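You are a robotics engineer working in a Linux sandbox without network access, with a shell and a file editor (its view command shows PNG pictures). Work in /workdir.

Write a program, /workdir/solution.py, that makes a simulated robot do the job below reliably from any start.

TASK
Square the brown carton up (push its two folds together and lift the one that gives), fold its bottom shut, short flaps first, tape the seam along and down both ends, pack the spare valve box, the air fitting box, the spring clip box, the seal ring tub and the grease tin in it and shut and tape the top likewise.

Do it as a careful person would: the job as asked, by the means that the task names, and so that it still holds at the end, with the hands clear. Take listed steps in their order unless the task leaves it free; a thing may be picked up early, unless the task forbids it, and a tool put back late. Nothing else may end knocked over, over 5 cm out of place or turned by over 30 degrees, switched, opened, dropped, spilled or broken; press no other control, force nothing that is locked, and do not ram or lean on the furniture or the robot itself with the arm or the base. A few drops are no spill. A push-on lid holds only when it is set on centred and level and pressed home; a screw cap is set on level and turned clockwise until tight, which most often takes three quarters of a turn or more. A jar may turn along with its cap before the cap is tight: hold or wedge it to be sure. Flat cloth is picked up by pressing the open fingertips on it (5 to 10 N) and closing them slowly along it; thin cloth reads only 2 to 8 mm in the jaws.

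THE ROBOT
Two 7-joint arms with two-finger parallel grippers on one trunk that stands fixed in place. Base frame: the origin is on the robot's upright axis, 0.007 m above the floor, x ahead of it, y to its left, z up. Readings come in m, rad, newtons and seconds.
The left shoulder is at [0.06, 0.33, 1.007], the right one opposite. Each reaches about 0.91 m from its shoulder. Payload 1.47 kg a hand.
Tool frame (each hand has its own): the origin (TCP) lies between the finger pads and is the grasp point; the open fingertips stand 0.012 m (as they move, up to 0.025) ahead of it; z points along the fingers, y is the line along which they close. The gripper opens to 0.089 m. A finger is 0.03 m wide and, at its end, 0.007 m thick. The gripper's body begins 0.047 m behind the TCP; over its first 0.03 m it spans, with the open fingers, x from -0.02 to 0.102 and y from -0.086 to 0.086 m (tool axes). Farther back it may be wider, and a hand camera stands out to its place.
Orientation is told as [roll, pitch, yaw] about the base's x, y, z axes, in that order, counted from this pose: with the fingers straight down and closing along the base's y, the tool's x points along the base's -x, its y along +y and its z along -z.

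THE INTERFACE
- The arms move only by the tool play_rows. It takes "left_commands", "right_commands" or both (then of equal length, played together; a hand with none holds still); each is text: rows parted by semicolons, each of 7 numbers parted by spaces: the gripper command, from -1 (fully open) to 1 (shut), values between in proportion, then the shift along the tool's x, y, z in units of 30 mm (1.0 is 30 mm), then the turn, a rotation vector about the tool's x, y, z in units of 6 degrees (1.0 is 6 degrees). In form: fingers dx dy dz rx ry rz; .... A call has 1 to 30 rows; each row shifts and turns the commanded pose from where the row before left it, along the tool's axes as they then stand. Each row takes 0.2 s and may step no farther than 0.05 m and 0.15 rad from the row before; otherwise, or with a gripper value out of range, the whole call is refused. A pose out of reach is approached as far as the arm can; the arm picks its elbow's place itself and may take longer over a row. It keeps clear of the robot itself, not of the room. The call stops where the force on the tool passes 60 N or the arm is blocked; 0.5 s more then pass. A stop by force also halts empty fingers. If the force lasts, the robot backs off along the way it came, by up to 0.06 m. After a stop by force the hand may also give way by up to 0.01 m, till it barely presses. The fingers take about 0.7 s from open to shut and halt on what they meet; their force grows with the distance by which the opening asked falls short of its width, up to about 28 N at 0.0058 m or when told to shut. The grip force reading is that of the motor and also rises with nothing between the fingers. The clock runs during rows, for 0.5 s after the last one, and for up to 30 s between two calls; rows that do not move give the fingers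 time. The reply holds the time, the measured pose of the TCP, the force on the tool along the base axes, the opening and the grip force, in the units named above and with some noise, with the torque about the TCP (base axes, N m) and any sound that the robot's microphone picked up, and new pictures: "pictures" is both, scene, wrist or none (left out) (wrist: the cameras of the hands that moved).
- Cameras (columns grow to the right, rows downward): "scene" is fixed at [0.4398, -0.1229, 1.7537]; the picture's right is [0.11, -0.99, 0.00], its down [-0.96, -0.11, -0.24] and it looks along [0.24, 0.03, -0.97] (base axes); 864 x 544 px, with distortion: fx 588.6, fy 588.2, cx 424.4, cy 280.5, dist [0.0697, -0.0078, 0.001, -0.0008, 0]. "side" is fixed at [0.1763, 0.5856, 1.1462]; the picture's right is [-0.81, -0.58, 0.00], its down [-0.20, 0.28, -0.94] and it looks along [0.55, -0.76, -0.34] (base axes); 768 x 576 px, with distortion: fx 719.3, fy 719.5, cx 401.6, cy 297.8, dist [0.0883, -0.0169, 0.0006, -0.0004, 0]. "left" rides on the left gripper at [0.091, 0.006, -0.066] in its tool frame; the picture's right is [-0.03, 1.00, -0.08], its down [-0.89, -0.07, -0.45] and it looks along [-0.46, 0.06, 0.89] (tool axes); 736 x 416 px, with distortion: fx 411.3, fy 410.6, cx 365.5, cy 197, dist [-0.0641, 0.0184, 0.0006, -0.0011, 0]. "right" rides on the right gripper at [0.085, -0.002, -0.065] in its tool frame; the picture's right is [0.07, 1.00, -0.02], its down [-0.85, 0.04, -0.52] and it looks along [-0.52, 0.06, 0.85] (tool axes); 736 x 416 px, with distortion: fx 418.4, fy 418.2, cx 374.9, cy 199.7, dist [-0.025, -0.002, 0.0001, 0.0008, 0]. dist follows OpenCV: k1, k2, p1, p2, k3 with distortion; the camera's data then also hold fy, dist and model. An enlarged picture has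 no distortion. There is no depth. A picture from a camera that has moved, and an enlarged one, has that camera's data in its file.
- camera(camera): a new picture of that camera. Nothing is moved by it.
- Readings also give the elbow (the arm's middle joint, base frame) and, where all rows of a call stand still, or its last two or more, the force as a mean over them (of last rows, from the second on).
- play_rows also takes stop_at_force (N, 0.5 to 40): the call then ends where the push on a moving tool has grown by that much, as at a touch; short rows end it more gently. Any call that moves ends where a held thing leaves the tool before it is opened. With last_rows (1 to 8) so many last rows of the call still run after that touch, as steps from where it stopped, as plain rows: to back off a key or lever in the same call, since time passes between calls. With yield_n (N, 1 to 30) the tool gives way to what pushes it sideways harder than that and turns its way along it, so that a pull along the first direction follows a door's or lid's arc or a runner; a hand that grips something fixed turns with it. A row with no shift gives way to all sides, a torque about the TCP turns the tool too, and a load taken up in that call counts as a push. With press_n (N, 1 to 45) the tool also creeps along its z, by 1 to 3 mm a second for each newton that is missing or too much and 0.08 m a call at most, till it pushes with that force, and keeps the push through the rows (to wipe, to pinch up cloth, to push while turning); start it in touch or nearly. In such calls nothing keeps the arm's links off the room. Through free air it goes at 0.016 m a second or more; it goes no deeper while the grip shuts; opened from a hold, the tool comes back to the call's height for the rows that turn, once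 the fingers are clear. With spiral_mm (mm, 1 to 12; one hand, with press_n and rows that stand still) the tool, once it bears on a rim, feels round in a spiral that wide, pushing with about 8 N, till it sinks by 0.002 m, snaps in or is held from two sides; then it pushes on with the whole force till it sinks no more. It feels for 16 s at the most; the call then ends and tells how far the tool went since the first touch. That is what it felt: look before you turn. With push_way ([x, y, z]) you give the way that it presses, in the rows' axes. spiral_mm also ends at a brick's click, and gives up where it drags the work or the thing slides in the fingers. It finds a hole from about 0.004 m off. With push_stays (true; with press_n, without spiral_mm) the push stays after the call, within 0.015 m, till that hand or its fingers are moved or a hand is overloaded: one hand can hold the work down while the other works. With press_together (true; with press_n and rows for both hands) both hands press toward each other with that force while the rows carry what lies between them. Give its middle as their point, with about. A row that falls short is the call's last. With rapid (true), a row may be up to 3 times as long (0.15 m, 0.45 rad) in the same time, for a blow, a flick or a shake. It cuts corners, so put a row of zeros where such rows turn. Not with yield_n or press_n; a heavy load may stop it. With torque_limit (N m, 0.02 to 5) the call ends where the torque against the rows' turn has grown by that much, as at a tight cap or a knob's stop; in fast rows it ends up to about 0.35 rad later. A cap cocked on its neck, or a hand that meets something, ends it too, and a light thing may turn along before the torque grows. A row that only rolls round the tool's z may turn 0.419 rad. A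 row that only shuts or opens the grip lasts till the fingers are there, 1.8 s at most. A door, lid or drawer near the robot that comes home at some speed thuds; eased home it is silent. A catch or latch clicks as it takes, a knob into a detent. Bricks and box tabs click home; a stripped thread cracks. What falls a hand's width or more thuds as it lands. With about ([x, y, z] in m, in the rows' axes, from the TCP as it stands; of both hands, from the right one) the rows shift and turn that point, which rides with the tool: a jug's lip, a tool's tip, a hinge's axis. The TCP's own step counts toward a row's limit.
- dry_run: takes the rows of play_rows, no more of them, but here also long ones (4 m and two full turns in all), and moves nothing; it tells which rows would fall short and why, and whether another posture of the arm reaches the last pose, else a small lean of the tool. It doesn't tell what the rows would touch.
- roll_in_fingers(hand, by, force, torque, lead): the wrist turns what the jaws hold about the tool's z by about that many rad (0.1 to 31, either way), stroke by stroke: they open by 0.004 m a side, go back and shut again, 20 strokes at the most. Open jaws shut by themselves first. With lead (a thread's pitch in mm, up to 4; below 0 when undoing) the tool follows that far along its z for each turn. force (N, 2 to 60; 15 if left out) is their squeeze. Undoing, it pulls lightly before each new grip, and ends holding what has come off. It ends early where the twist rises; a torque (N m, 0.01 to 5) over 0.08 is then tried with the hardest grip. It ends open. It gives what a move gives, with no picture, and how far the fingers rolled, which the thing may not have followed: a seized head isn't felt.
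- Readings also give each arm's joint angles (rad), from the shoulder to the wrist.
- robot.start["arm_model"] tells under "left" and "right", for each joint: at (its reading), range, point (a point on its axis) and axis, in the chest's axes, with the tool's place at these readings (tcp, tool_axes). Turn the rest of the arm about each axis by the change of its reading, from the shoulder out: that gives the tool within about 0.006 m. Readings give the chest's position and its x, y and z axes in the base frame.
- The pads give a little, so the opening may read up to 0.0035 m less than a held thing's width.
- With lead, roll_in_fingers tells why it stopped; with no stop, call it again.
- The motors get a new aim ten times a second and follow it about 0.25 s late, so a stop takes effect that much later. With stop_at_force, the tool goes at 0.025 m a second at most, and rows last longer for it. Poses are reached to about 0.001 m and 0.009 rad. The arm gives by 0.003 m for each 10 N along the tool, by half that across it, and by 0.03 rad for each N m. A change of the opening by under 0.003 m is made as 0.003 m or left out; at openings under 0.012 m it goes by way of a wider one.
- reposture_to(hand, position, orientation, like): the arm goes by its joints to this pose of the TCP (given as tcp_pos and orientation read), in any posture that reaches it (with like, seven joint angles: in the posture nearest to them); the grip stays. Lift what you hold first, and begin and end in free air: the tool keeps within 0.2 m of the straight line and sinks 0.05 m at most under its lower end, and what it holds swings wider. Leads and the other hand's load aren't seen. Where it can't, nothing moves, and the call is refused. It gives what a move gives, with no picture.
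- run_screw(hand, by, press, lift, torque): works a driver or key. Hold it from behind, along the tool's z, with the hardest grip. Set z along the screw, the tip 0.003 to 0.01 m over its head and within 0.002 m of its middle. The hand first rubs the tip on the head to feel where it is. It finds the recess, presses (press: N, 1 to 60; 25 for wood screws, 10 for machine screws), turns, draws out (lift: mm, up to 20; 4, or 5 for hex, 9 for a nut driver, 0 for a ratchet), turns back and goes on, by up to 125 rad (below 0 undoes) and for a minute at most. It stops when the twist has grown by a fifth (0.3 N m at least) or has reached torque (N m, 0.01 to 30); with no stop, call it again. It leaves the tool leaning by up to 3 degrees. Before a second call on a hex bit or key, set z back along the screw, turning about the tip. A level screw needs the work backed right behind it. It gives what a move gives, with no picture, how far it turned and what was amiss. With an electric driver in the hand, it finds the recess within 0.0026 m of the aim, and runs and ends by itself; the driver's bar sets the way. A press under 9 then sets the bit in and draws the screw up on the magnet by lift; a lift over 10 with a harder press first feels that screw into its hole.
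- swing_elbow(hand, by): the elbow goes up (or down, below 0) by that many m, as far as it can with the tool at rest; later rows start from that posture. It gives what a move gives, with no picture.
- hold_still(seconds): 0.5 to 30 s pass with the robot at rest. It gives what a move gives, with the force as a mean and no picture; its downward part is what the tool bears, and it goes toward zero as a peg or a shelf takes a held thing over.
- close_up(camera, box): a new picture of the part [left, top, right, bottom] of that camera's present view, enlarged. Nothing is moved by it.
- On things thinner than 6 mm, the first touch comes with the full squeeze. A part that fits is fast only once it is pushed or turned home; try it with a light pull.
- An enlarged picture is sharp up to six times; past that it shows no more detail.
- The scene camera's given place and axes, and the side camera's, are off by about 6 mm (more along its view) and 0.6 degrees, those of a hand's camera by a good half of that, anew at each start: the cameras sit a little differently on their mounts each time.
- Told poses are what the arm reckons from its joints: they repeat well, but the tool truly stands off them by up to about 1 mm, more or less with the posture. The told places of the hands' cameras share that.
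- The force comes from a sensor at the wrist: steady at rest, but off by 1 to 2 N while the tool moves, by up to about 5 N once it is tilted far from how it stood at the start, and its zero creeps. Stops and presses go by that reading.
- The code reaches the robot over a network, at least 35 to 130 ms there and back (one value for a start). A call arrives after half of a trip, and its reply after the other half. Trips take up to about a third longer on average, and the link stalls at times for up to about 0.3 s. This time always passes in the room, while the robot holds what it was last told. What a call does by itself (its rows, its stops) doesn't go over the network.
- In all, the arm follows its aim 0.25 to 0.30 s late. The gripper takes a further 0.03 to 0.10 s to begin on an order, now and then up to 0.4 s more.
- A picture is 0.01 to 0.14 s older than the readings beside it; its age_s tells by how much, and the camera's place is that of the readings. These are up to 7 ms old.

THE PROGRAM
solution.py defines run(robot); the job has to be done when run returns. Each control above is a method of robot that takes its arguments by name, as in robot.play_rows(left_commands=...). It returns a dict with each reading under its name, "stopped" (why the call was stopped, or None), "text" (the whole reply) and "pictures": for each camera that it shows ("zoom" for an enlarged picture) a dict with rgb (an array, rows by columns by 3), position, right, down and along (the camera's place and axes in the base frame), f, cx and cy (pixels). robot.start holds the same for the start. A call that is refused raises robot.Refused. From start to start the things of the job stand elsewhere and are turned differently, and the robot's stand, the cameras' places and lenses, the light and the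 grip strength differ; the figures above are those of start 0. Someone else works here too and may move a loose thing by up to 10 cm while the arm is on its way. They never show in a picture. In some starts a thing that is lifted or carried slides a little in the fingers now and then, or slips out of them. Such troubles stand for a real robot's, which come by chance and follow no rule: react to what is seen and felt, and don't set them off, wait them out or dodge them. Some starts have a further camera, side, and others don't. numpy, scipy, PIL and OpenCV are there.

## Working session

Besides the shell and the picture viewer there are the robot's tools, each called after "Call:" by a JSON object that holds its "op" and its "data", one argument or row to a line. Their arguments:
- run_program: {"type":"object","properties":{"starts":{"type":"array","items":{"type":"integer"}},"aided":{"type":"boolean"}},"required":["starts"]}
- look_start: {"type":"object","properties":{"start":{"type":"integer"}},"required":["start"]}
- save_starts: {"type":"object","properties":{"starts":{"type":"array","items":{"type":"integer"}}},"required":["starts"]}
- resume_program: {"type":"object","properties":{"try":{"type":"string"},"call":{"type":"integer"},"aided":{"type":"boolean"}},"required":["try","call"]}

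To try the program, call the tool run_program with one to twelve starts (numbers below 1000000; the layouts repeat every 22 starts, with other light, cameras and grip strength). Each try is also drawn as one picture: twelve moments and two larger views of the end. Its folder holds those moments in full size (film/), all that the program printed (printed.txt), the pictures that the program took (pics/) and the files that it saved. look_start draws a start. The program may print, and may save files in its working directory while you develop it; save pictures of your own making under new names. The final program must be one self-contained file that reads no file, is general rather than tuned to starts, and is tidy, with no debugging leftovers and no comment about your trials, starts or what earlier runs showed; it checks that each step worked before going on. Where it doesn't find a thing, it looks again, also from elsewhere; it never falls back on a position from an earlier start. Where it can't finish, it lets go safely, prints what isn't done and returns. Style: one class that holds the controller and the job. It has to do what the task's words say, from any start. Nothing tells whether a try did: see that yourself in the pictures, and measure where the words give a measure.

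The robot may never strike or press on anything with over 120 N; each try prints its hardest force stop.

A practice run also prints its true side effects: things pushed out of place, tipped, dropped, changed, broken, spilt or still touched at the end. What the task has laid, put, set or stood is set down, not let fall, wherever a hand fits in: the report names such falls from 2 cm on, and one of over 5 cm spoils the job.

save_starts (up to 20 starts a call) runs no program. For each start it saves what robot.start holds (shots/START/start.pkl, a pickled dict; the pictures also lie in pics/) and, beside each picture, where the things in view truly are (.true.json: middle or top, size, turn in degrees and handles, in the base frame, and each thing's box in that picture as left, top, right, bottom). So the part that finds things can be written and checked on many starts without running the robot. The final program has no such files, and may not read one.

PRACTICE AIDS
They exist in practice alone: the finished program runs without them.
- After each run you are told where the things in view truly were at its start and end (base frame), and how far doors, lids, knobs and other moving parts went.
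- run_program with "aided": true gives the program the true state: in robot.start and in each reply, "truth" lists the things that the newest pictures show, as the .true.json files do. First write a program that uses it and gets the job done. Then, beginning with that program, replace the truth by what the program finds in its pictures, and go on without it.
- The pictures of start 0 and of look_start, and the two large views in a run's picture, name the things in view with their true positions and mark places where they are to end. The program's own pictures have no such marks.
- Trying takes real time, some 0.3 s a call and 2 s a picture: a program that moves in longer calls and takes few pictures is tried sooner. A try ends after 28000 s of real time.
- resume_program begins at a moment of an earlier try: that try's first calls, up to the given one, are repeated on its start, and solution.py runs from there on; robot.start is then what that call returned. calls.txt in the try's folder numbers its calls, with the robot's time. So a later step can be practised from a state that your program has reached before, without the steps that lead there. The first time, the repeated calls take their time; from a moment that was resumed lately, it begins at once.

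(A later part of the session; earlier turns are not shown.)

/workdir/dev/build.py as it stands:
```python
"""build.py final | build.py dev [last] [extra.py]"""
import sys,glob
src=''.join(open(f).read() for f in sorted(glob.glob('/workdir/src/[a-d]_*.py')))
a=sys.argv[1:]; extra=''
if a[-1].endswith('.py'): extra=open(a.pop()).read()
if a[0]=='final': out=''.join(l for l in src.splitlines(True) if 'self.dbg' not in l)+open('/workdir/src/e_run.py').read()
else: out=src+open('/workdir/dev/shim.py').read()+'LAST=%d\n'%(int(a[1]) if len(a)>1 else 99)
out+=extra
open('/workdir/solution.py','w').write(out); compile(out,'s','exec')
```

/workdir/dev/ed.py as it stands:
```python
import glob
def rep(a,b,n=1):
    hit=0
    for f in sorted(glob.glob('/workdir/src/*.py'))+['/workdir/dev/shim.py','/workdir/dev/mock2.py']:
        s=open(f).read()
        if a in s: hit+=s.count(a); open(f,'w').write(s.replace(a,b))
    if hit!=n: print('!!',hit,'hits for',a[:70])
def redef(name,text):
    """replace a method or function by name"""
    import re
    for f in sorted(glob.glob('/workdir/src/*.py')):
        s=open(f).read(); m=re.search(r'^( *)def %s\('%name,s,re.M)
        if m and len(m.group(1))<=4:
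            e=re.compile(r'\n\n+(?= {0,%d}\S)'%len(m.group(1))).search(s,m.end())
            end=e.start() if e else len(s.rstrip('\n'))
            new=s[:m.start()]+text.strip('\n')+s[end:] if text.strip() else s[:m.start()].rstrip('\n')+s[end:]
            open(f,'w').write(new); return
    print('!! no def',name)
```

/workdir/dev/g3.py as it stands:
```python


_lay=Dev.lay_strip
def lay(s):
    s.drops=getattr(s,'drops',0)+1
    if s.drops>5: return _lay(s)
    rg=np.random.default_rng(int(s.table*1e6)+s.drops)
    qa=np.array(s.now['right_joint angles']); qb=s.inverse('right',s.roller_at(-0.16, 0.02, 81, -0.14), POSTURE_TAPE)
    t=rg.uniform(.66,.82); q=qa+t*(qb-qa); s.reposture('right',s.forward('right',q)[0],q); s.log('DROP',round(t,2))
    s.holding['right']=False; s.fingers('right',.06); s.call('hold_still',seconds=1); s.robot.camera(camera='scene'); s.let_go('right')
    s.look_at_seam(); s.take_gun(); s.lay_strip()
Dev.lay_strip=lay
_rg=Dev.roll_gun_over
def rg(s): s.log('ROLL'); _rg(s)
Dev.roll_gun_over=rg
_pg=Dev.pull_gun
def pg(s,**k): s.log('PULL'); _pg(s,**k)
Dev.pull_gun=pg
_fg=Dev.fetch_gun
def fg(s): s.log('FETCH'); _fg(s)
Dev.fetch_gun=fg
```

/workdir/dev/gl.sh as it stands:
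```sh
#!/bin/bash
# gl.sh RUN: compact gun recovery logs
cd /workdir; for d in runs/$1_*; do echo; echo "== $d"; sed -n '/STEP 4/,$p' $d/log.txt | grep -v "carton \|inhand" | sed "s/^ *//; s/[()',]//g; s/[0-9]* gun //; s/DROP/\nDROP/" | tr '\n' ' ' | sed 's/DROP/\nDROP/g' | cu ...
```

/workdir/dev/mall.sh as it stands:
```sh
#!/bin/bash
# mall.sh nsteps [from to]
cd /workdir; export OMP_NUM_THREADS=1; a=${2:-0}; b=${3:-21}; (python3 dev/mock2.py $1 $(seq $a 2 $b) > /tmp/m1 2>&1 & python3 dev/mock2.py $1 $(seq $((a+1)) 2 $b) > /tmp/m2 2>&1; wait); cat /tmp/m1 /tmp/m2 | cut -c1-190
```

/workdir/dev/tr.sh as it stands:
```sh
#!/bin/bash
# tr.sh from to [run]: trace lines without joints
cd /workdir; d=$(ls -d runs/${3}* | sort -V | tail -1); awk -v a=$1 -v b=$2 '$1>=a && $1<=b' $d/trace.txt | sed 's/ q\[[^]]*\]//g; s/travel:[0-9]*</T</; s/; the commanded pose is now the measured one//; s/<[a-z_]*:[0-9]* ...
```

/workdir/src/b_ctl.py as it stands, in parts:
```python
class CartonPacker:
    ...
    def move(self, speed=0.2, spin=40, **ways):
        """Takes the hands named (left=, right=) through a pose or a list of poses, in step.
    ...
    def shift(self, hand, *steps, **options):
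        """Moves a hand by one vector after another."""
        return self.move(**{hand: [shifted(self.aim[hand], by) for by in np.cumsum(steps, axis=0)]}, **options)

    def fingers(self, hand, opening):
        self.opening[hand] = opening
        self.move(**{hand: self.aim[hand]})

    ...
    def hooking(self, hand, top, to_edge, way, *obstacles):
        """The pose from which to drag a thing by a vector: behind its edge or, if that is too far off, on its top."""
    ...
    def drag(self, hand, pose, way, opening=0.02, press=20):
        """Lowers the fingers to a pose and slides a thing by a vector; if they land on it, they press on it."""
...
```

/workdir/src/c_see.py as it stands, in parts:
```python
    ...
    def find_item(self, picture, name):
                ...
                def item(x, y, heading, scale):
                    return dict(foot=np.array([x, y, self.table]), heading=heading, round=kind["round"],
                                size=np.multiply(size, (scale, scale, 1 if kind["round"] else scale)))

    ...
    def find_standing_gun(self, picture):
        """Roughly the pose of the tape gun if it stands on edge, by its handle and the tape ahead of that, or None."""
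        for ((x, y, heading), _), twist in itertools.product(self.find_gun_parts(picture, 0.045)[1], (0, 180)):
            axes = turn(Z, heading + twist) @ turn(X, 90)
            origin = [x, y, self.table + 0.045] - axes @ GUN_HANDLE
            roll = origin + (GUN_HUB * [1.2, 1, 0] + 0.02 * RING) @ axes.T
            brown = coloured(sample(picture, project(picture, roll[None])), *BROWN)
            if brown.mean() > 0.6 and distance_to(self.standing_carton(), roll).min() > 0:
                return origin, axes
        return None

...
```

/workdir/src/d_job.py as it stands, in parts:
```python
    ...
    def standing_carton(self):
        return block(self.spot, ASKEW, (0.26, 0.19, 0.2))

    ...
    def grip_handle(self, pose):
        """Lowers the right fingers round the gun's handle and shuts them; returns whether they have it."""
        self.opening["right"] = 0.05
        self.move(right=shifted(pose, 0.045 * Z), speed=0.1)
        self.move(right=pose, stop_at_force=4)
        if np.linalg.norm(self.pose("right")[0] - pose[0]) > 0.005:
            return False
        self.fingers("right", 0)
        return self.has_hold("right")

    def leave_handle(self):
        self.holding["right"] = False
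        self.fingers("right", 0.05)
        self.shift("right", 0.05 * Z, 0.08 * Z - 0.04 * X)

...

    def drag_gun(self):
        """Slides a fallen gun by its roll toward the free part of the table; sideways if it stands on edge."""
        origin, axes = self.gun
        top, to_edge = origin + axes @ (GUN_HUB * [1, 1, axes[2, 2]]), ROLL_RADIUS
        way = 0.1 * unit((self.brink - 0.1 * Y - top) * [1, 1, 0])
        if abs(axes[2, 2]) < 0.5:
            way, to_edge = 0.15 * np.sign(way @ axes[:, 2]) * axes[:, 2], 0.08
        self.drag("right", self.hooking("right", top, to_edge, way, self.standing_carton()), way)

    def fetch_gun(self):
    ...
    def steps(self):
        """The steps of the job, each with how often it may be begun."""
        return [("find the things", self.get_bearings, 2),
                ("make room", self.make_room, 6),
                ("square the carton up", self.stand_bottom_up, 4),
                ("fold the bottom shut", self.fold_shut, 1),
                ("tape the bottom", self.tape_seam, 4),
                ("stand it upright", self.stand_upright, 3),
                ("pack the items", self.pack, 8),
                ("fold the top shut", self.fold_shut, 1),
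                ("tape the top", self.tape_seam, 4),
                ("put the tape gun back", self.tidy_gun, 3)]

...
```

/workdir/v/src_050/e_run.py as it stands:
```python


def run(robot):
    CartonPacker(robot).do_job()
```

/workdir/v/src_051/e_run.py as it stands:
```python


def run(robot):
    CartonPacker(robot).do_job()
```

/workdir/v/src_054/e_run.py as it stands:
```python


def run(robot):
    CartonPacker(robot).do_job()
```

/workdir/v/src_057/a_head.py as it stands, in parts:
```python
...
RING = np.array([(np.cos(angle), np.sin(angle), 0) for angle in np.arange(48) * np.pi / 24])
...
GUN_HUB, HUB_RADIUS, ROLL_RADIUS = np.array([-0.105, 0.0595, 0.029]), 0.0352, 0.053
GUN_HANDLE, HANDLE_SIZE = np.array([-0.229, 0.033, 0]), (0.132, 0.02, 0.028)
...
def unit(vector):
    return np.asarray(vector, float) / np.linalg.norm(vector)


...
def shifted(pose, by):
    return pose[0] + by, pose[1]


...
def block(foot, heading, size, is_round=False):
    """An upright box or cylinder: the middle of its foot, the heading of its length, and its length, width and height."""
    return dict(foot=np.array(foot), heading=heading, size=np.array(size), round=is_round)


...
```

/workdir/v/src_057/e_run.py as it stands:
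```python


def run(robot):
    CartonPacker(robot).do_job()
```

```bash
cd /workdir && time (dev/mall.sh 10 2>&1 | grep FAIL)
```

```text
5 FAIL tape the top a pose was out of reach ['tape_seam:1600', 'lay_strip:1574', 'roll_on_seam:56', 'roll:59'] t 565 cpu 1 parks 3 0.018 0.08 right roll:1553<roll:59<roll_on_seam:56<lay_stri
17 FAIL tape the top a pose was out of reach ['tape_seam:1600', 'lay_strip:1574', 'roll_on_seam:56', 'roll:59'] t 621 cpu 2 parks 3 0.018 0.03 right roll:1553<roll:59<roll_on_seam:56<lay_str
real	0m18.750s
user	0m32.201s
sys	0m0.385s
```

```bash
cd /workdir && python3 - <<'E'
import sys; sys.path.insert(0,'dev')
from ed import *
rep("origin = [x, y, self.table + 0.045] - axes @ GUN_HANDLE\n            roll = origin + (GUN_HUB * [1.2, 1, 0] + 0.02 * RING) @ axes.T",
    "origin = [x, y, self.table + 0.045] - axes @ (GUN_HANDLE + 0.015 * X)\n            roll = origin + (GUN_HUB * [1, 1, 0] + 0.02 * RING) @ axes.T")
E
python3 dev/build.py dev 4 dev/g3.py
```

```text
(no output)
```

Call:
{"op": "run_program", "data": {
  "starts": [139,140,145,146],
  "aided": true
}}

```text
start 139: the program ran to its end; ended at 941 s after 543 calls; force stops 0; side effects: sp gun was dropped, not set down; picture: runs/059_start139/film.png
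truly, at the start (base frame, m): brown carton middle [0.712, -0.241, 0.765], turned -97.0 degrees; spare valve box middle [0.673, -0.025, 0.782], turned -178.0 degrees; brown carton inside top [0.668, -0.236, 0.852], turned -97.0 degrees; air fitting box middle [0.713, 0.207, 0.78], turned -108.0 degrees; spring clip box middle [0.542, 0.076, 0.778], turned 14.0 degrees; seal ring tub middle [0.535, -0.073, 0.784], turned -45.0 degrees; grease tin middle [0.806, 0.129, 0.78], turned -159.0 degrees; brown carton front bottom flap middle [0.619, -0.23, 0.765], turned to 0.0 degrees (shut 90.0, open 0.0); brown carton left bottom flap middle [0.627, -0.196, 0.772], turned to 0.0 degrees (shut 90.0, open 0.0); brown carton back bottom flap middle [0.598, -0.399, 0.775], turned to 0.0 degrees (shut 90.0, open 0.0); brown carton right bottom flap middle [0.598, -0.434, 0.768], turned to -0.0 degrees (shut 90.0, open 0.0); brown carton left wall middle [0.716, -0.207, 0.772], turned to 2.0 degrees (shut 90.0, open 0.0); brown carton back wall middle [0.691, -0.41, 0.775], turned to 178.0 degrees (shut 90.0, open 0.0)
truly, at the end (base frame, m): brown carton middle [0.586, -0.169, 0.9], turned -33.0 degrees; spare valve box middle [0.624, 0.141, 0.782], turned 162.0 degrees; brown carton inside top [0.633, -0.096, 0.945], turned -33.0 degrees; air fitting box middle [0.713, 0.207, 0.78], turned -108.0 degrees; spring clip box middle [0.7, 0.304, 0.778], turned -2.0 degrees; seal ring tub middle [0.79, 0.319, 0.784], turned -6.0 degrees; grease tin middle [0.806, 0.129, 0.78], turned -159.0 degrees; brown carton back bottom flap middle [0.661, -0.052, 0.977], turned to 51.9 degrees (shut 90.0, open 0.0); brown carton left bottom flap middle [0.566, -0.054, 0.949], turned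 to 87.4 degrees (shut 90.0, open 0.0); brown carton front bottom flap middle [0.604, -0.141, 0.977], turned to 52.0 degrees (shut 90.0, open 0.0)
truly, parts that move: brown carton front bottom flap turns from 90 (shut) to 0 (open) degrees: 0 at the start, -0.6 to 90.3 on the way, 52 at the end; brown carton left bottom flap turns from 90 (shut) to 0 (open) degrees: 0 at the start, 0 to 98.7 on the way, 87.4 at the end; brown carton back bottom flap turns from 90 (shut) to 0 (open) degrees: 0 at the start, 0 to 90.3 on the way, 51.9 at the end; brown carton right bottom flap turns from 90 (shut) to 0 (open) degrees: -0 at the start, -0.1 to 95.8 on the way, 87.4 at the end; brown carton left wall turns from 90 (shut) to 0 (open) degrees: 2 at the start, 2 to 109.3 on the way, 89.9 at the end; brown carton back wall turns from 90 (shut) to 0 (open) degrees: 178 at the start, 45 to 178 on the way, 90.1 at the end; brown carton right wall turns from 90 (shut) to 0 (open) degrees: 2 at the start, 2 to 135 on the way, 89.9 at the end; brown carton back top flap turns from 90 (shut) to 0 (open) degrees: 0 at the start, -0.2 to 0.1 on the way, -0 at the end

start 140: the program ran to its end; ended at 1151 s after 658 calls; force stops 0; side effects: sp gun was dropped, not set down; picture: runs/059_start140/film.png
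truly, at the start (base frame, m): brown carton middle [0.677, -0.167, 0.768], turned -82.0 degrees; spare valve box middle [0.66, 0.074, 0.787], turned -39.0 degrees; brown carton inside top [0.633, -0.174, 0.855], turned -82.0 degrees; air fitting box middle [0.767, 0.262, 0.785], turned 75.0 degrees; spring clip box middle [0.629, 0.217, 0.783], turned 43.0 degrees; seal ring tub middle [0.82, 0.101, 0.786], turned 9.0 degrees; grease tin middle [0.565, -0.004, 0.783], turned -80.0 degrees; brown carton front bottom flap middle [0.585, -0.181, 0.768], turned to 0.0 degrees (shut 90.0, open 0.0); brown carton left bottom flap middle [0.583, -0.146, 0.775], turned to 0.0 degrees (shut 90.0, open 0.0); brown carton back bottom flap middle [0.61, -0.349, 0.778], turned to 0.0 degrees (shut 90.0, open 0.0); brown carton right bottom flap middle [0.619, -0.383, 0.771], turned to -0.0 degrees (shut 90.0, open 0.0); brown carton left wall middle [0.672, -0.132, 0.775], turned to 2.0 degrees (shut 90.0, open 0.0); brown carton back wall middle [0.702, -0.335, 0.778], turned to 178.0 degrees (shut 90.0, open 0.0); brown carton right wall middle [0.708, -0.37, 0.771], turned to 2.0 degrees (shut 90.0, open 0.0)
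truly, at the end (base frame, m): brown carton middle [0.599, -0.174, 0.903], turned -31.0 degrees; spare valve box middle [0.716, 0.155, 0.787], turned -15.0 degrees; brown carton inside top [0.644, -0.1, 0.948], turned -31.0 degrees; air fitting box middle [0.728, 0.262, 0.785], turned 84.0 degrees; spring clip box middle [0.629, 0.217, 0.783], turned 43.0 degrees; seal ring tub middle [0.82, 0.101, 0.786], turned 9.0 degrees; grease tin middle [0.672, 0.321, 0.783], turned -17.0 degrees; brown carton left bottom flap middle [0.577, -0.06, 0.95], turned to 90.0 degrees (shut 90.0, open 0.0)
truly, parts that move: brown carton front bottom flap turns from 90 (shut) to 0 (open) degrees: 0 at the start, -1.5 to 90.3 on the way, 90.2 at the end; brown carton left bottom flap turns from 90 (shut) to 0 (open) degrees: 0 at the start, 0 to 99.8 on the way, 90 at the end; brown carton back bottom flap turns from 90 (shut) to 0 (open) degrees: 0 at the start, -0.4 to 90.3 on the way, 90.3 at the end; brown carton right bottom flap turns from 90 (shut) to 0 (open) degrees: -0 at the start, -0 to 95.8 on the way, 90 at the end; brown carton left wall turns from 90 (shut) to 0 (open) degrees: 2 at the start, 2 to 108.8 on the way, 88.9 at the end; brown carton back wall turns from 90 (shut) to 0 (open) degrees: 178 at the start, 45 to 178 on the way, 91.1 at the end; brown carton right wall turns from 90 (shut) to 0 (open) degrees: 2 at the start, 2 to 135 on the way, 88.9 at the end; brown carton right top flap turns from 90 (shut) to 0 (open) degrees: -0 at the start, -0 to -0 on the way, 0 at the end

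start 145: the program ran to its end; ended at 1163 s after 624 calls; force stops 0; side effects: sp gun was dropped, not set down; picture: runs/059_start145/film.png
truly, at the start (base frame, m): brown carton middle [0.645, -0.269, 0.762], turned -89.0 degrees; spare valve box middle [0.644, -0.073, 0.779], turned -14.0 degrees; brown carton inside top [0.6, -0.27, 0.849], turned -89.0 degrees; air fitting box middle [0.718, 0.164, 0.777], turned -171.0 degrees; spring clip box middle [0.594, 0.036, 0.775], turned -144.0 degrees; seal ring tub middle [0.539, -0.107, 0.781], turned -43.0 degrees; grease tin middle [0.712, 0.035, 0.777], turned 114.0 degrees; brown carton back bottom flap middle [0.555, -0.441, 0.772], turned to 0.0 degrees (shut 90.0, open 0.0); brown carton right bottom flap middle [0.56, -0.476, 0.765], turned to -0.0 degrees (shut 90.0, open 0.0); brown carton front bottom flap middle [0.551, -0.271, 0.762], turned to 0.0 degrees (shut 90.0, open 0.0); brown carton left bottom flap middle [0.554, -0.236, 0.769], turned to 0.0 degrees (shut 90.0, open 0.0); brown carton back wall middle [0.649, -0.439, 0.772], turned to 178.0 degrees (shut 90.0, open 0.0); brown carton right wall middle [0.65, -0.474, 0.765], turned to 2.0 degrees (shut 90.0, open 0.0); brown carton left wall middle [0.644, -0.234, 0.769], turned to 2.0 degrees (shut 90.0, open 0.0); brown carton back top flap middle [0.743, -0.436, 0.772], turned to 0.0 degrees (shut 90.0, open 0.0); brown carton right top flap middle [0.74, -0.472, 0.765], turned to -0.0 degrees (shut 90.0, open 0.0)
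truly, at the end (base frame, m): brown carton middle [0.593, -0.169, 0.897], turned -31.0 degrees; spare valve box middle [0.609, 0.289, 0.779], turned -4.0 degrees; brown carton inside top [0.637, -0.094, 0.941], turned -31.0 degrees; air fitting box middle [0.718, 0.164, 0.777], turned -171.0 degrees; spring clip box middle [0.714, 0.244, 0.775], turned 173.0 degrees; seal ring tub middle [0.79, 0.305, 0.781], turned 28.0 degrees; grease tin middle [0.624, 0.201, 0.777], turned 125.0 degrees; brown carton left bottom flap middle [0.572, -0.056, 0.944], turned to 90.0 degrees (shut 90.0, open 0.0)
truly, parts that move: brown carton back bottom flap turns from 90 (shut) to 0 (open) degrees: 0 at the start, 0 to 90.3 on the way, 90.3 at the end; brown carton right bottom flap turns from 90 (shut) to 0 (open) degrees: -0 at the start, -0 to 95.5 on the way, 90 at the end; brown carton front bottom flap turns from 90 (shut) to 0 (open) degrees: 0 at the start, 0 to 90.3 on the way, 90.2 at the end; brown carton left bottom flap turns from 90 (shut) to 0 (open) degrees: 0 at the start, 0 to 99.4 on the way, 90 at the end; brown carton back wall turns from 90 (shut) to 0 (open) degrees: 178 at the start, 46.1 to 178 on the way, 92.1 at the end; brown carton right wall turns from 90 (shut) to 0 (open) degrees: 2 at the start, 2 to 133.9 on the way, 87.9 at the end; brown carton left wall turns from 90 (shut) to 0 (open) degrees: 2 at the start, 2 to 108.7 on the way, 87.9 at the end; brown carton back top flap turns from 90 (shut) to 0 (open) degrees: 0 at the start, -0.2 to 0.1 on the way, -0 at the end

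start 146: the program ran to its end; ended at 1052 s after 597 calls; force stops 0; side effects: sp gun was dropped, not set down; picture: runs/059_start146/film.png
truly, at the start (base frame, m): brown carton middle [0.617, -0.271, 0.76], turned -94.0 degrees; spare valve box middle [0.827, -0.103, 0.776], turned -111.0 degrees; brown carton inside top [0.572, -0.267, 0.846], turned -94.0 degrees; air fitting box middle [0.658, -0.043, 0.774], turned -81.0 degrees; spring clip box middle [0.836, 0.005, 0.772], turned -39.0 degrees; seal ring tub middle [0.527, -0.009, 0.779], turned 26.0 degrees; grease tin middle [0.591, 0.156, 0.773], turned 148.0 degrees; brown carton left bottom flap middle [0.53, -0.229, 0.767], turned to 0.0 degrees (shut 90.0, open 0.0); brown carton front bottom flap middle [0.523, -0.264, 0.76], turned to 0.0 degrees (shut 90.0, open 0.0); brown carton back bottom flap middle [0.51, -0.433, 0.769], turned to 0.0 degrees (shut 90.0, open 0.0); brown carton left wall middle [0.62, -0.236, 0.767], turned to 2.0 degrees (shut 90.0, open 0.0); brown carton right bottom flap middle [0.511, -0.468, 0.763], turned to -0.0 degrees (shut 90.0, open 0.0); brown carton back wall middle [0.604, -0.44, 0.769], turned to 178.0 degrees (shut 90.0, open 0.0); brown carton right wall middle [0.601, -0.476, 0.763], turned to 2.0 degrees (shut 90.0, open 0.0); brown carton left top flap middle [0.709, -0.243, 0.767], turned to 0.0 degrees (shut 90.0, open 0.0); brown carton front top flap middle [0.71, -0.278, 0.76], turned to 0.0 degrees (shut 90.0, open 0.0)
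truly, at the end (base frame, m): brown carton middle [0.584, -0.183, 0.894], turned -32.0 degrees; spare valve box middle [0.685, 0.23, 0.776], turned -9.0 degrees; brown carton inside top [0.631, -0.11, 0.939], turned -32.0 degrees; air fitting box middle [0.794, 0.275, 0.774], turned -5.0 degrees; spring clip box middle [0.703, 0.306, 0.772], turned -2.0 degrees; seal ring tub middle [0.747, 0.148, 0.779], turned 39.0 degrees; grease tin middle [0.591, 0.156, 0.773], turned 148.0 degrees
truly, parts that move: brown carton left bottom flap turns from 90 (shut) to 0 (open) degrees: 0 at the start, 0 to 100.1 on the way, 90 at the end; brown carton front bottom flap turns from 90 (shut) to 0 (open) degrees: 0 at the start, -0.2 to 90.3 on the way, 90.2 at the end; brown carton back bottom flap turns from 90 (shut) to 0 (open) degrees: 0 at the start, 0 to 90.3 on the way, 90.3 at the end; brown carton left wall turns from 90 (shut) to 0 (open) degrees: 2 at the start, 2 to 109.3 on the way, 87.7 at the end; brown carton right bottom flap turns from 90 (shut) to 0 (open) degrees: -0 at the start, -0 to 96.5 on the way, 90 at the end; brown carton back wall turns from 90 (shut) to 0 (open) degrees: 178 at the start, 45 to 178 on the way, 92.3 at the end; brown carton right wall turns from 90 (shut) to 0 (open) degrees: 2 at the start, 2 to 135 on the way, 87.7 at the end; brown carton left top flap turns from 90 (shut) to 0 (open) degrees: 0 at the start, 0 to 0 on the way, 0 at the end
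```

```bash
cd /workdir && dev/gl.sh 059
```

```text
== runs/059_start139
STEP 4 tape_seam call 207 t 380 [753 -629] 1 1 [754 -630] 0 1 221  
DROP 0.75 [751 -368] -164 -1 231 FETCH [614 -507] -90 -1 244 FETCH [616 -508] -3 -1 257 ROLL [619 -474] -2 1 [618 -475] -3 1 279  
DROP 0.71 [818 -409] -173 -1 289 FETCH [774 -476] -132 -1 301 FETCH [693 -541] -130 -1 316 FETCH [614 -507] -82 -1 329 FETCH [613 -505] -3 -1 342 ROLL [615 -471] -3 1 [614 -472] -3 1 364  
DROP 0.81 [785 -314] 167 1 373 FETCH [614 -509] 89 1 386 FETCH [610 -508] 25 1 [610 -509] 24 1 408  
DROP 0.74 [843 -434] -114 -1 418 FETCH [760 -495] -114 -1 432 FETCH [677 -552] -114 -1 446 FETCH [618 -502] -63 -1 459 FETCH [611 -507] -3 -1 472 ROLL [613 -473] -3 1 [612 -473] -3 1 ! 494 what the right hand held has slipped out lay:1824<lay:1826<lay:1826 None None None None None 511 FETCH ! 511 a thing lies where the fingers cannot get at it hooking:534<drag_gun:1461<fetch_gun:1475 None None None None None 525 FETC

== runs/059_start140
STEP 4 tape_seam call 197 t 361 [763 -551] 55 1 202 PULL [732 -534] 17 1 [734 -534] 17 1 225  
DROP 0.78 None None None None None 242 FETCH [769 -509] -159 -1 254 FETCH [602 -523] -101 -1 267 FETCH [599 -527] -61 -1 280 FETCH [603 -527] -6 -1 293 ROLL [607 -491] -5 1 [606 -492] -5 1 315  
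DROP 0.74 [891 -334] 139 1 324 FETCH [829 -398] 140 1 336 FETCH [784 -477] 160 1 348 FETCH [597 -524] 77 1 [598 -528] 77 1 370  
DROP 0.66 [789 -395] -153 -1 380 FETCH [598 -523] -92 -1 393 FETCH [600 -527] -6 -1 406 ROLL [606 -491] -5 1 [605 -493] -5 1 428  
DROP 0.71 None [918 -433] -144 -1 440 FETCH [835 -485] -141 -1 454 FETCH [750 -532] -140 -1 468 FETCH [599 -525] -101 -1 481 FETCH [598 -525] -6 -1 494 ROLL [604 -489] -5 1 [603 -491] -5 1 516  
DROP 0.7 [865 -459] -150 -1 526 FETCH [788 -512] -149 -1 540 FETCH [707 -568] -149 -1 554 FETCH [599 -523] -104 -1 567 FETCH [600 -527] -62 -1 580 FETCH [602 -527] -6 -1 593 ROLL [607 -491] -5 1 [606 -493] -5 1 651 tape True [0.16 0.26 0.37 0.42 0.46 0.50 0.52 0.52 0.45 0.40 0.34 0.30] 655 tape True [0.96 0.93 0.93] 658 tape True [0.20 0.18 0.17] 

== runs/059_start145
STEP 4 tape_seam call 194 t 383 [659 -686] -28 1 [655 -685] -28 1 208  
DROP 0.67 [692 -362] -140 -1 218 FETCH [525 -614] -70 -1 231 FETCH [518 -616] -14 -1 244 ROLL [524 -586] -11 1 [520 -583] -11 1 266  
DROP 0.71 [772 -349] -167 -1 276 FETCH [532 -614] -89 -1 290 FETCH [518 -615] -14 -1 303 ROLL [526 -586] -11 1 [522 -584] -11 1 325  
DROP 0.71 [862 -348] -169 -1 335 FETCH [804 -433] -158 -1 347 FETCH [748 -510] -151 -1 359 FETCH [528 -617] -99 -1 372 FETCH [517 -616] -14 -1 385 ROLL [525 -587] -12 1 [520 -586] -12 1 407  
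DROP 0.68 [874 -399] -140 -1 417 FETCH [800 -470] -136 -1 431 FETCH [733 -544] -135 -1 446 FETCH [531 -620] -101 -1 459 FETCH [520 -615] -13 -1 472 ROLL [527 -587] -12 1 [522 -586] -12 1 494  
DROP 0.66 [879 -410] -157 -1 504 FETCH [807 -477] -147 -1 518 FETCH [740 -552] -146 -1 532 FETCH [526 -617] -102 -1 545 FETCH [519 -615] -14 -1 558 ROLL [525 -583] -13 1 [521 -581] -13 1 617 tape True [0.34 0.42 0.44 0.45 0.43 0.42 0.43 0.37 0.32 0.28 0.19 0.16] 621 tape True [1.26 1.26 1.25] 624 tape True [0.33 0.26 0.24] 

== runs/059_start146
STEP 4 tape_seam call 206 t 382 [641 -664] -42 1 [641 -665] -42 1 220  
DROP 0.77 None None None None None 238 FETCH None None None None None 260 FETCH None None None None None 283 FETCH [511 -670] 83 -1 298 FETCH [497 -612] 6 -1 311 ROLL [494 -577] 7 1 [493 -579] 7 1 333  
DROP 0.75 [673 -400] -178 -1 342 FETCH [506 -611] -78 -1 356 FETCH [497 -613] -14 -1 369 ROLL [504 -580] -14 1 [503 -581] -14 1 ! 391 what the right hand held has slipped out lay:1824<lay:1826<lay:1826 [841 -329] -101 -1 400 FETCH [773 -405] -98 -1 414 FETCH [703 -478] -97 -1 428 FETCH [502 -608] -57 -1 441 FETCH [497 -613] -15 -1 454 ROLL [505 -580] -14 1 [503 -580] -14 1 476  
DROP 0.81 [854 -417] 92 1 485 PULL [805 -407] 69 1 499 PULL [765 -391] 45 1 [767 -393] 45 1 520  
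DROP 0.79 [754 -324] 169 1 530 FETCH [501 -613] -88 1 [499 -613] -87 1 590 tape True [0.20 0.26 0.25 0.29 0.26 0.24 0.27 0.21 0.18 0.15 0.13 0.18] 594 tape True [0.82 0.81 0.81] 597 tape True [0.29 0.25 0.24] 
```

```bash
cd /workdir && dev/tr.sh 490 512 059_start139 | cut -c1-220; ls runs/059_start139/p04[9]*.pkl runs/059_start139/p05[01]*.pkl; cat dev/pp.py
```

```text
490 878 fingers:491 l p[575 -62 975] F[-1.9 2.5 20.0] o0.0/23 r p[562 -489 795] F[-2.8 -1.5 3.4] o22.1/28 
491 878 take_gun:1399 right
492 881 take_gun:1402 l p[575 -62 975] F[-2.2 2.7 20.1] o0.0/22 r p[563 -488 854] F[-2.0 -1.4 -3.2] o22.1/28 
493 883 take_gun:1403 l p[575 -62 975] F[-2.9 3.0 20.5] o0.0/23 r p[600 -502 1033] F[-2.6 -1.6 -4.7] o22.1/28 
494 885 lay:1824 r p[675 -385 1087] F[-2.0 -2.1 0.8] o0.0/21 heard: thud | stopped (right hand): the held thing left the tool
495 885  scene
496 885  side
497 887 let_go:1729 r p[674 -382 1087] F[-2.0 -1.3 0.9] o0.0/22 
498 890 T r p[520 -470 1270] F[-2.0 -1.1 0.7] o0.0/22 
499 892 T r p[548 -249 1195] F[-2.5 -2.4 2.1] o0.0/22 
500 893 fingers:491 r p[548 -250 1194] F[-2.5 -2.3 1.9] o89.0/0 
501 893 look_at_seam:820<tape_seam:1598 right
502 896 T r p[520 -470 1270] F[-2.6 -0.6 0.7] o89.0/0 
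503 896 look_for_gun:826 right
504 898 T l p[576 -63 979] F[-0.3 1.6 6.0] o0.0/22 r p[625 -580 1123] F[-2.8 -1.9 1.3] o89.0/0 
505 898 look_for_gun:826 right
506 900 T r p[622 -601 1157] F[-1.5 -0.2 0.0] o89.0/0 
507 900 look_for_gun:826 right
508 903 T r p[597 -407 1117] F[-2.9 -1.9 1.8] o89.0/0 
509 903 look_for_gun:826 right
510 906 T r p[520 -470 1270] F[-2.1 -1.6 1.0] o89.0/0 
511 906 look_for_gun:826 scene
512 906  scene
runs/059_start139/p0491.pkl
runs/059_start139/p0495.pkl
runs/059_start139/p0496.pkl
runs/059_start139/p0501.pkl
runs/059_start139/p0503.pkl
runs/059_start139/p0505.pkl
runs/059_start139/p0507.pkl
runs/059_start139/p0509.pkl
runs/059_start139/p0511.pkl
runs/059_start139/p0512.pkl
runs/059_start139/p0513.pkl
runs/059_start139/p0515.pkl
runs/059_start139/p0517.pkl
runs/059_start139/p0519.pkl
"""pp.py run cols width call... : montage of the pictures of these calls"""
import sys,pickle,glob,cv2,numpy as np
def getp(f):
    d=pickle.load(open(f,'rb')); d['pic']['rgb']=cv2.imdecode(d['pic']['rgb'],1); d['file']=f; return d
def montage(ims,cols,w,out='/workdir/v/a.png'):
    ims=[cv2.resize(i,(w,int(i.shape[0]*w/i.shape[1])),interpolation=cv2.INTER_AREA) for i in ims]; h=max(i.shape[0] for i in ims)
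    M=np.zeros((h*((len(ims)+cols-1)//cols),w*cols,3),np.uint8)
    for k,i in enumerate(ims): M[k//cols*h:k//cols*h+i.shape[0],k%cols*w:k%cols*w+w]=i if i.ndim==3 else i[...,None]
    cv2.imwrite(out,M[:,:,::-1])
if __name__=='__main__':
    fs=[f for d in sorted(glob.glob('/workdir/runs/%s*'%sys.argv[1])) for f in sorted(glob.glob(d+'/p[0-9]*.pkl'))]; ims=[]
    for f in fs:
        if any((a.isdigit() and int(a)==int(f[-8:-4])) or (not a.isdigit() and a in pickle.load(open(f,'rb'))['where']) for a in sys.argv[4:]):
            im=getp(f)['pic']['rgb']; cv2.putText(im,f.split('/')[-2][9:]+':'+f[-8:-4],(5,25),0,.8,(0,0,255),2); ims.append(im)
    montage(ims,int(sys.argv[2]),int(sys.argv[3]))
```

```bash
cd /workdir && python3 dev/pp.py 059_start139 2 640 495 503 509 511
```

```text
(no output)
```

View /workdir/v/a.png

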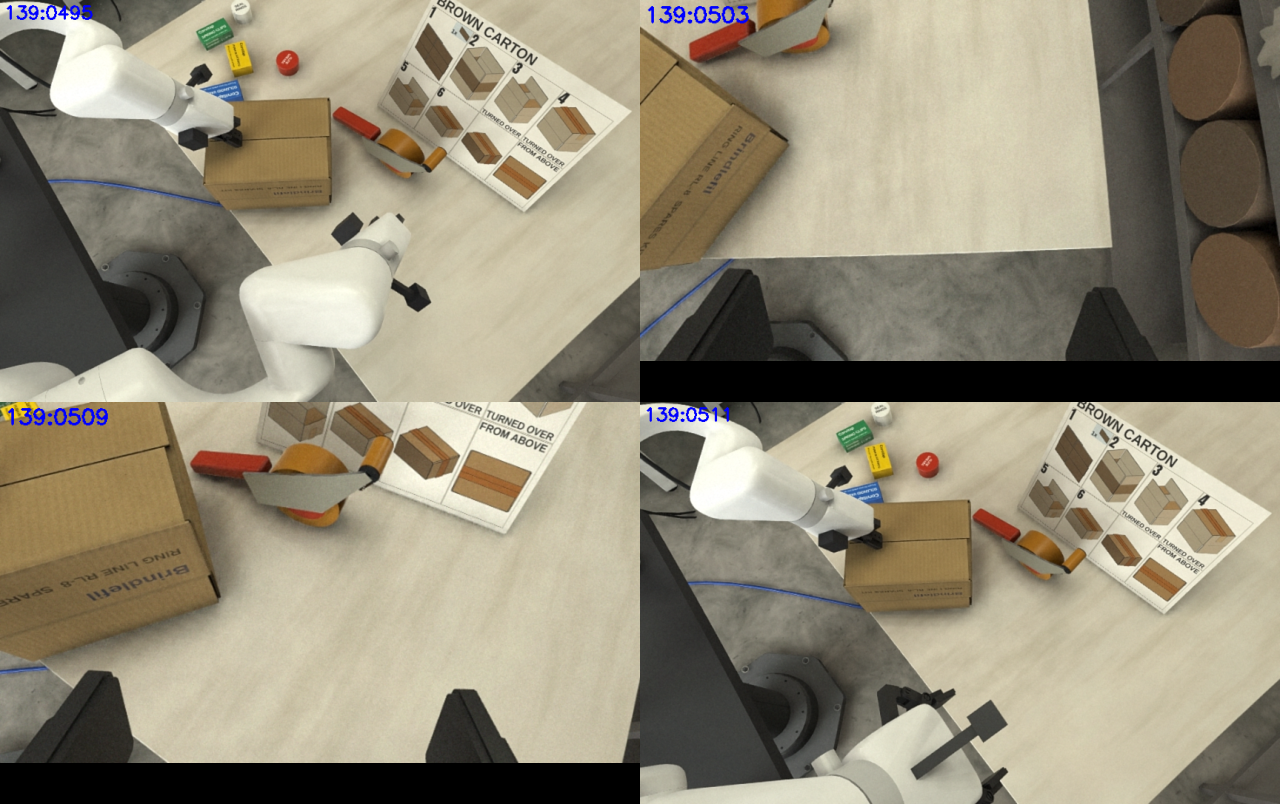

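```bash
cd /workdir && dev/tr.sh 243 252 059_start140 | sed 's/ l p[^r]* r / r /' | cut -c1-150; echo; dev/tr.sh 239 296 059_start146 | sed 's/ l p[^r]* r / r /' | grep -v "look_\| T " | cut -c1-150
```

```text
243 431 fingers:491 r p[521 -470 1270] F[0.3 0.1 0.8] o19.6/0 
244 433 T r p[856 -267 948] F[-0.3 0.8 0.2] o19.6/0 
245 434 drag:541 r p[856 -267 918] F[-0.1 0.4 0.8] o19.6/0 
246 438 drag:542 r p[856 -268 858] F[-0.1 0.1 0.6] o19.6/0 
247 441 drag:546 r p[744 -380 857] F[0.6 0.4 0.1] o19.6/0 
248 442 drag:547 r p[743 -381 956] F[0.3 0.9 -0.2] o19.6/0 
249 443 hold_seam:1360 l p[571 -54 979] F[-2.6 3.1 19.8] o0.0/23 
250 445 T r p[551 -248 1198] F[0.7 -0.1 -0.4] o19.6/0 
251 446 fingers:491 r p[551 -248 1198] F[1.3 0.0 -0.1] o88.8/0 
252 446 look_at_seam:820 right

239 432 fingers:491 r p[520 -470 1270] F[0.1 0.2 -0.5] o19.7/0 
241 438 drag:541 r p[863 -371 909] F[0.3 0.1 -0.3] o19.7/0 
242 440 drag:542 r p[863 -371 858] F[0.1 0.0 -0.3] o19.7/0  TOUCH
243 442 drag:545 r p[865 -372 857] F[-6.6 -0.1 13.2] o20.0/1 
244 445 drag:546 r p[705 -382 842] F[1.5 0.6 2.1] o19.7/0 
245 446 drag:547 r p[704 -382 940] F[0.2 -0.1 -0.3] o19.7/0 
246 447 hold_seam:1360 l p[558 -66 970] F[-3.1 2.6 15.8] o0.0/22 
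247 448 hold_seam:1360 l p[559 -67 970] F[-3.6 3.0 19.6] o0.0/23 
249 452 fingers:491 r p[531 -255 1189] F[0.4 -0.1 -0.2] o88.3/0 
262 468 grip_handle:1424 r p[700 -500 850] F[0.3 0.1 0.0] o50.5/0 
263 471 grip_handle:1425 r p[700 -500 804] F[-0.2 -0.1 -0.3] o50.5/0 
264 472 fingers:491 r p[700 -499 805] F[-1.1 0.3 1.6] o34.0/28 
265 477 fetch_gun:1487 r p[591 -693 811] F[0.4 0.2 -4.5] o34.0/28 
266 478 fingers:491 r p[591 -693 810] F[0.2 0.0 -0.3] o51.3/4 
267 480 leave_handle:1434 r p[560 -694 922] F[0.3 -0.2 -0.6] o49.7/0 stopped in row 5 (right hand): the held thing left the tool
268 482 leave_handle:1434 r p[552 -693 939] F[0.3 0.1 -0.3] o49.7/0 
269 483 hold_seam:1360 l p[561 -69 970] F[-2.1 1.4 13.9] o0.0/22 
270 484 hold_seam:1360 l p[562 -69 969] F[-3.7 2.7 19.1] o0.0/23 
272 487 fingers:491 r p[535 -257 1189] F[0.2 0.0 -0.1] o88.8/0 
285 504 grip_handle:1424 r p[586 -766 848] F[0.1 -0.2 -0.4] o49.7/0 
286 506 grip_handle:1425 r p[586 -765 802] F[0.0 -0.1 -0.3] o49.7/0 
287 508 fingers:491 r p[586 -765 804] F[-1.7 -0.6 1.8] o40.0/24 
288 512 fetch_gun:1487 r p[530 -701 812] F[0.2 -0.5 2.4] o34.0/27 
289 513 fingers:491 r p[530 -702 811] F[-0.3 -0.1 -0.3] o51.3/4 
290 515 leave_handle:1434 r p[503 -701 914] F[0.5 0.1 -0.2] o49.7/0 stopped in row 5 (right hand): the held thing left the tool
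291 516 leave_handle:1434 r p[490 -702 940] F[0.3 -0.1 -0.1] o49.7/0 
292 517 hold_seam:1360 l p[563 -71 970] F[-3.2 2.6 15.4] o0.0/23 
293 518 hold_seam:1360 l p[564 -71 969] F[-3.9 2.6 19.5] o0.0/23 
295 522 fingers:491 r p[538 -260 1188] F[0.4 -0.3 -0.1] o88.8/0 
```

```bash
cd /workdir && python3 - <<'E'
import sys; sys.path.insert(0,'dev')
from ed import *
redef('drag_gun','''
    def drag_gun(self):
        """Slides a fallen gun by its roll toward the free part of the table."""
        origin, axes = self.gun
        top = origin + axes @ (GUN_HUB * [1, 1, axes[2, 2]])
        doubt = 0.027 * (abs(axes[2, 2]) < 0.5)  # the place of a gun that stands on edge is known only roughly
        way = (0.1 + 2 * doubt) * unit((self.brink - 0.1 * Y - top) * [1, 1, 0])
        self.drag("right", self.hooking("right", top, ROLL_RADIUS + doubt, way, self.standing_carton()), way)
''')
rep('''        self.opening["right"] = 0.05
        self.move(right=shifted(pose, 0.045 * Z), speed=0.1)''','''        self.opening["right"] = 0.065
        self.move(right=shifted(pose, 0.045 * Z), speed=0.1)''')
rep('''        self.fingers("right", 0.05)
        self.shift("right", 0.05 * Z, 0.08 * Z - 0.04 * X)''','''        self.fingers("right", 0.075)
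        self.shift("right", 0.05 * Z, 0.08 * Z - 0.04 * X)''')
rep('self.tape_seam, 4)','self.tape_seam, 6)',2)
rep('''                    return dict(foot=np.array([x, y, self.table]), heading=heading, round=kind["round"],
                                size=np.multiply(size, (scale, scale, 1 if kind["round"] else scale)))''','''                    scales = scale, scale, 1 if kind["round"] else scale
                    return block((x, y, self.table), heading, np.multiply(size, scales), kind["round"])''')
E
python3 dev/build.py dev && cp -r src v/src_059
```

```text
(no output)
```

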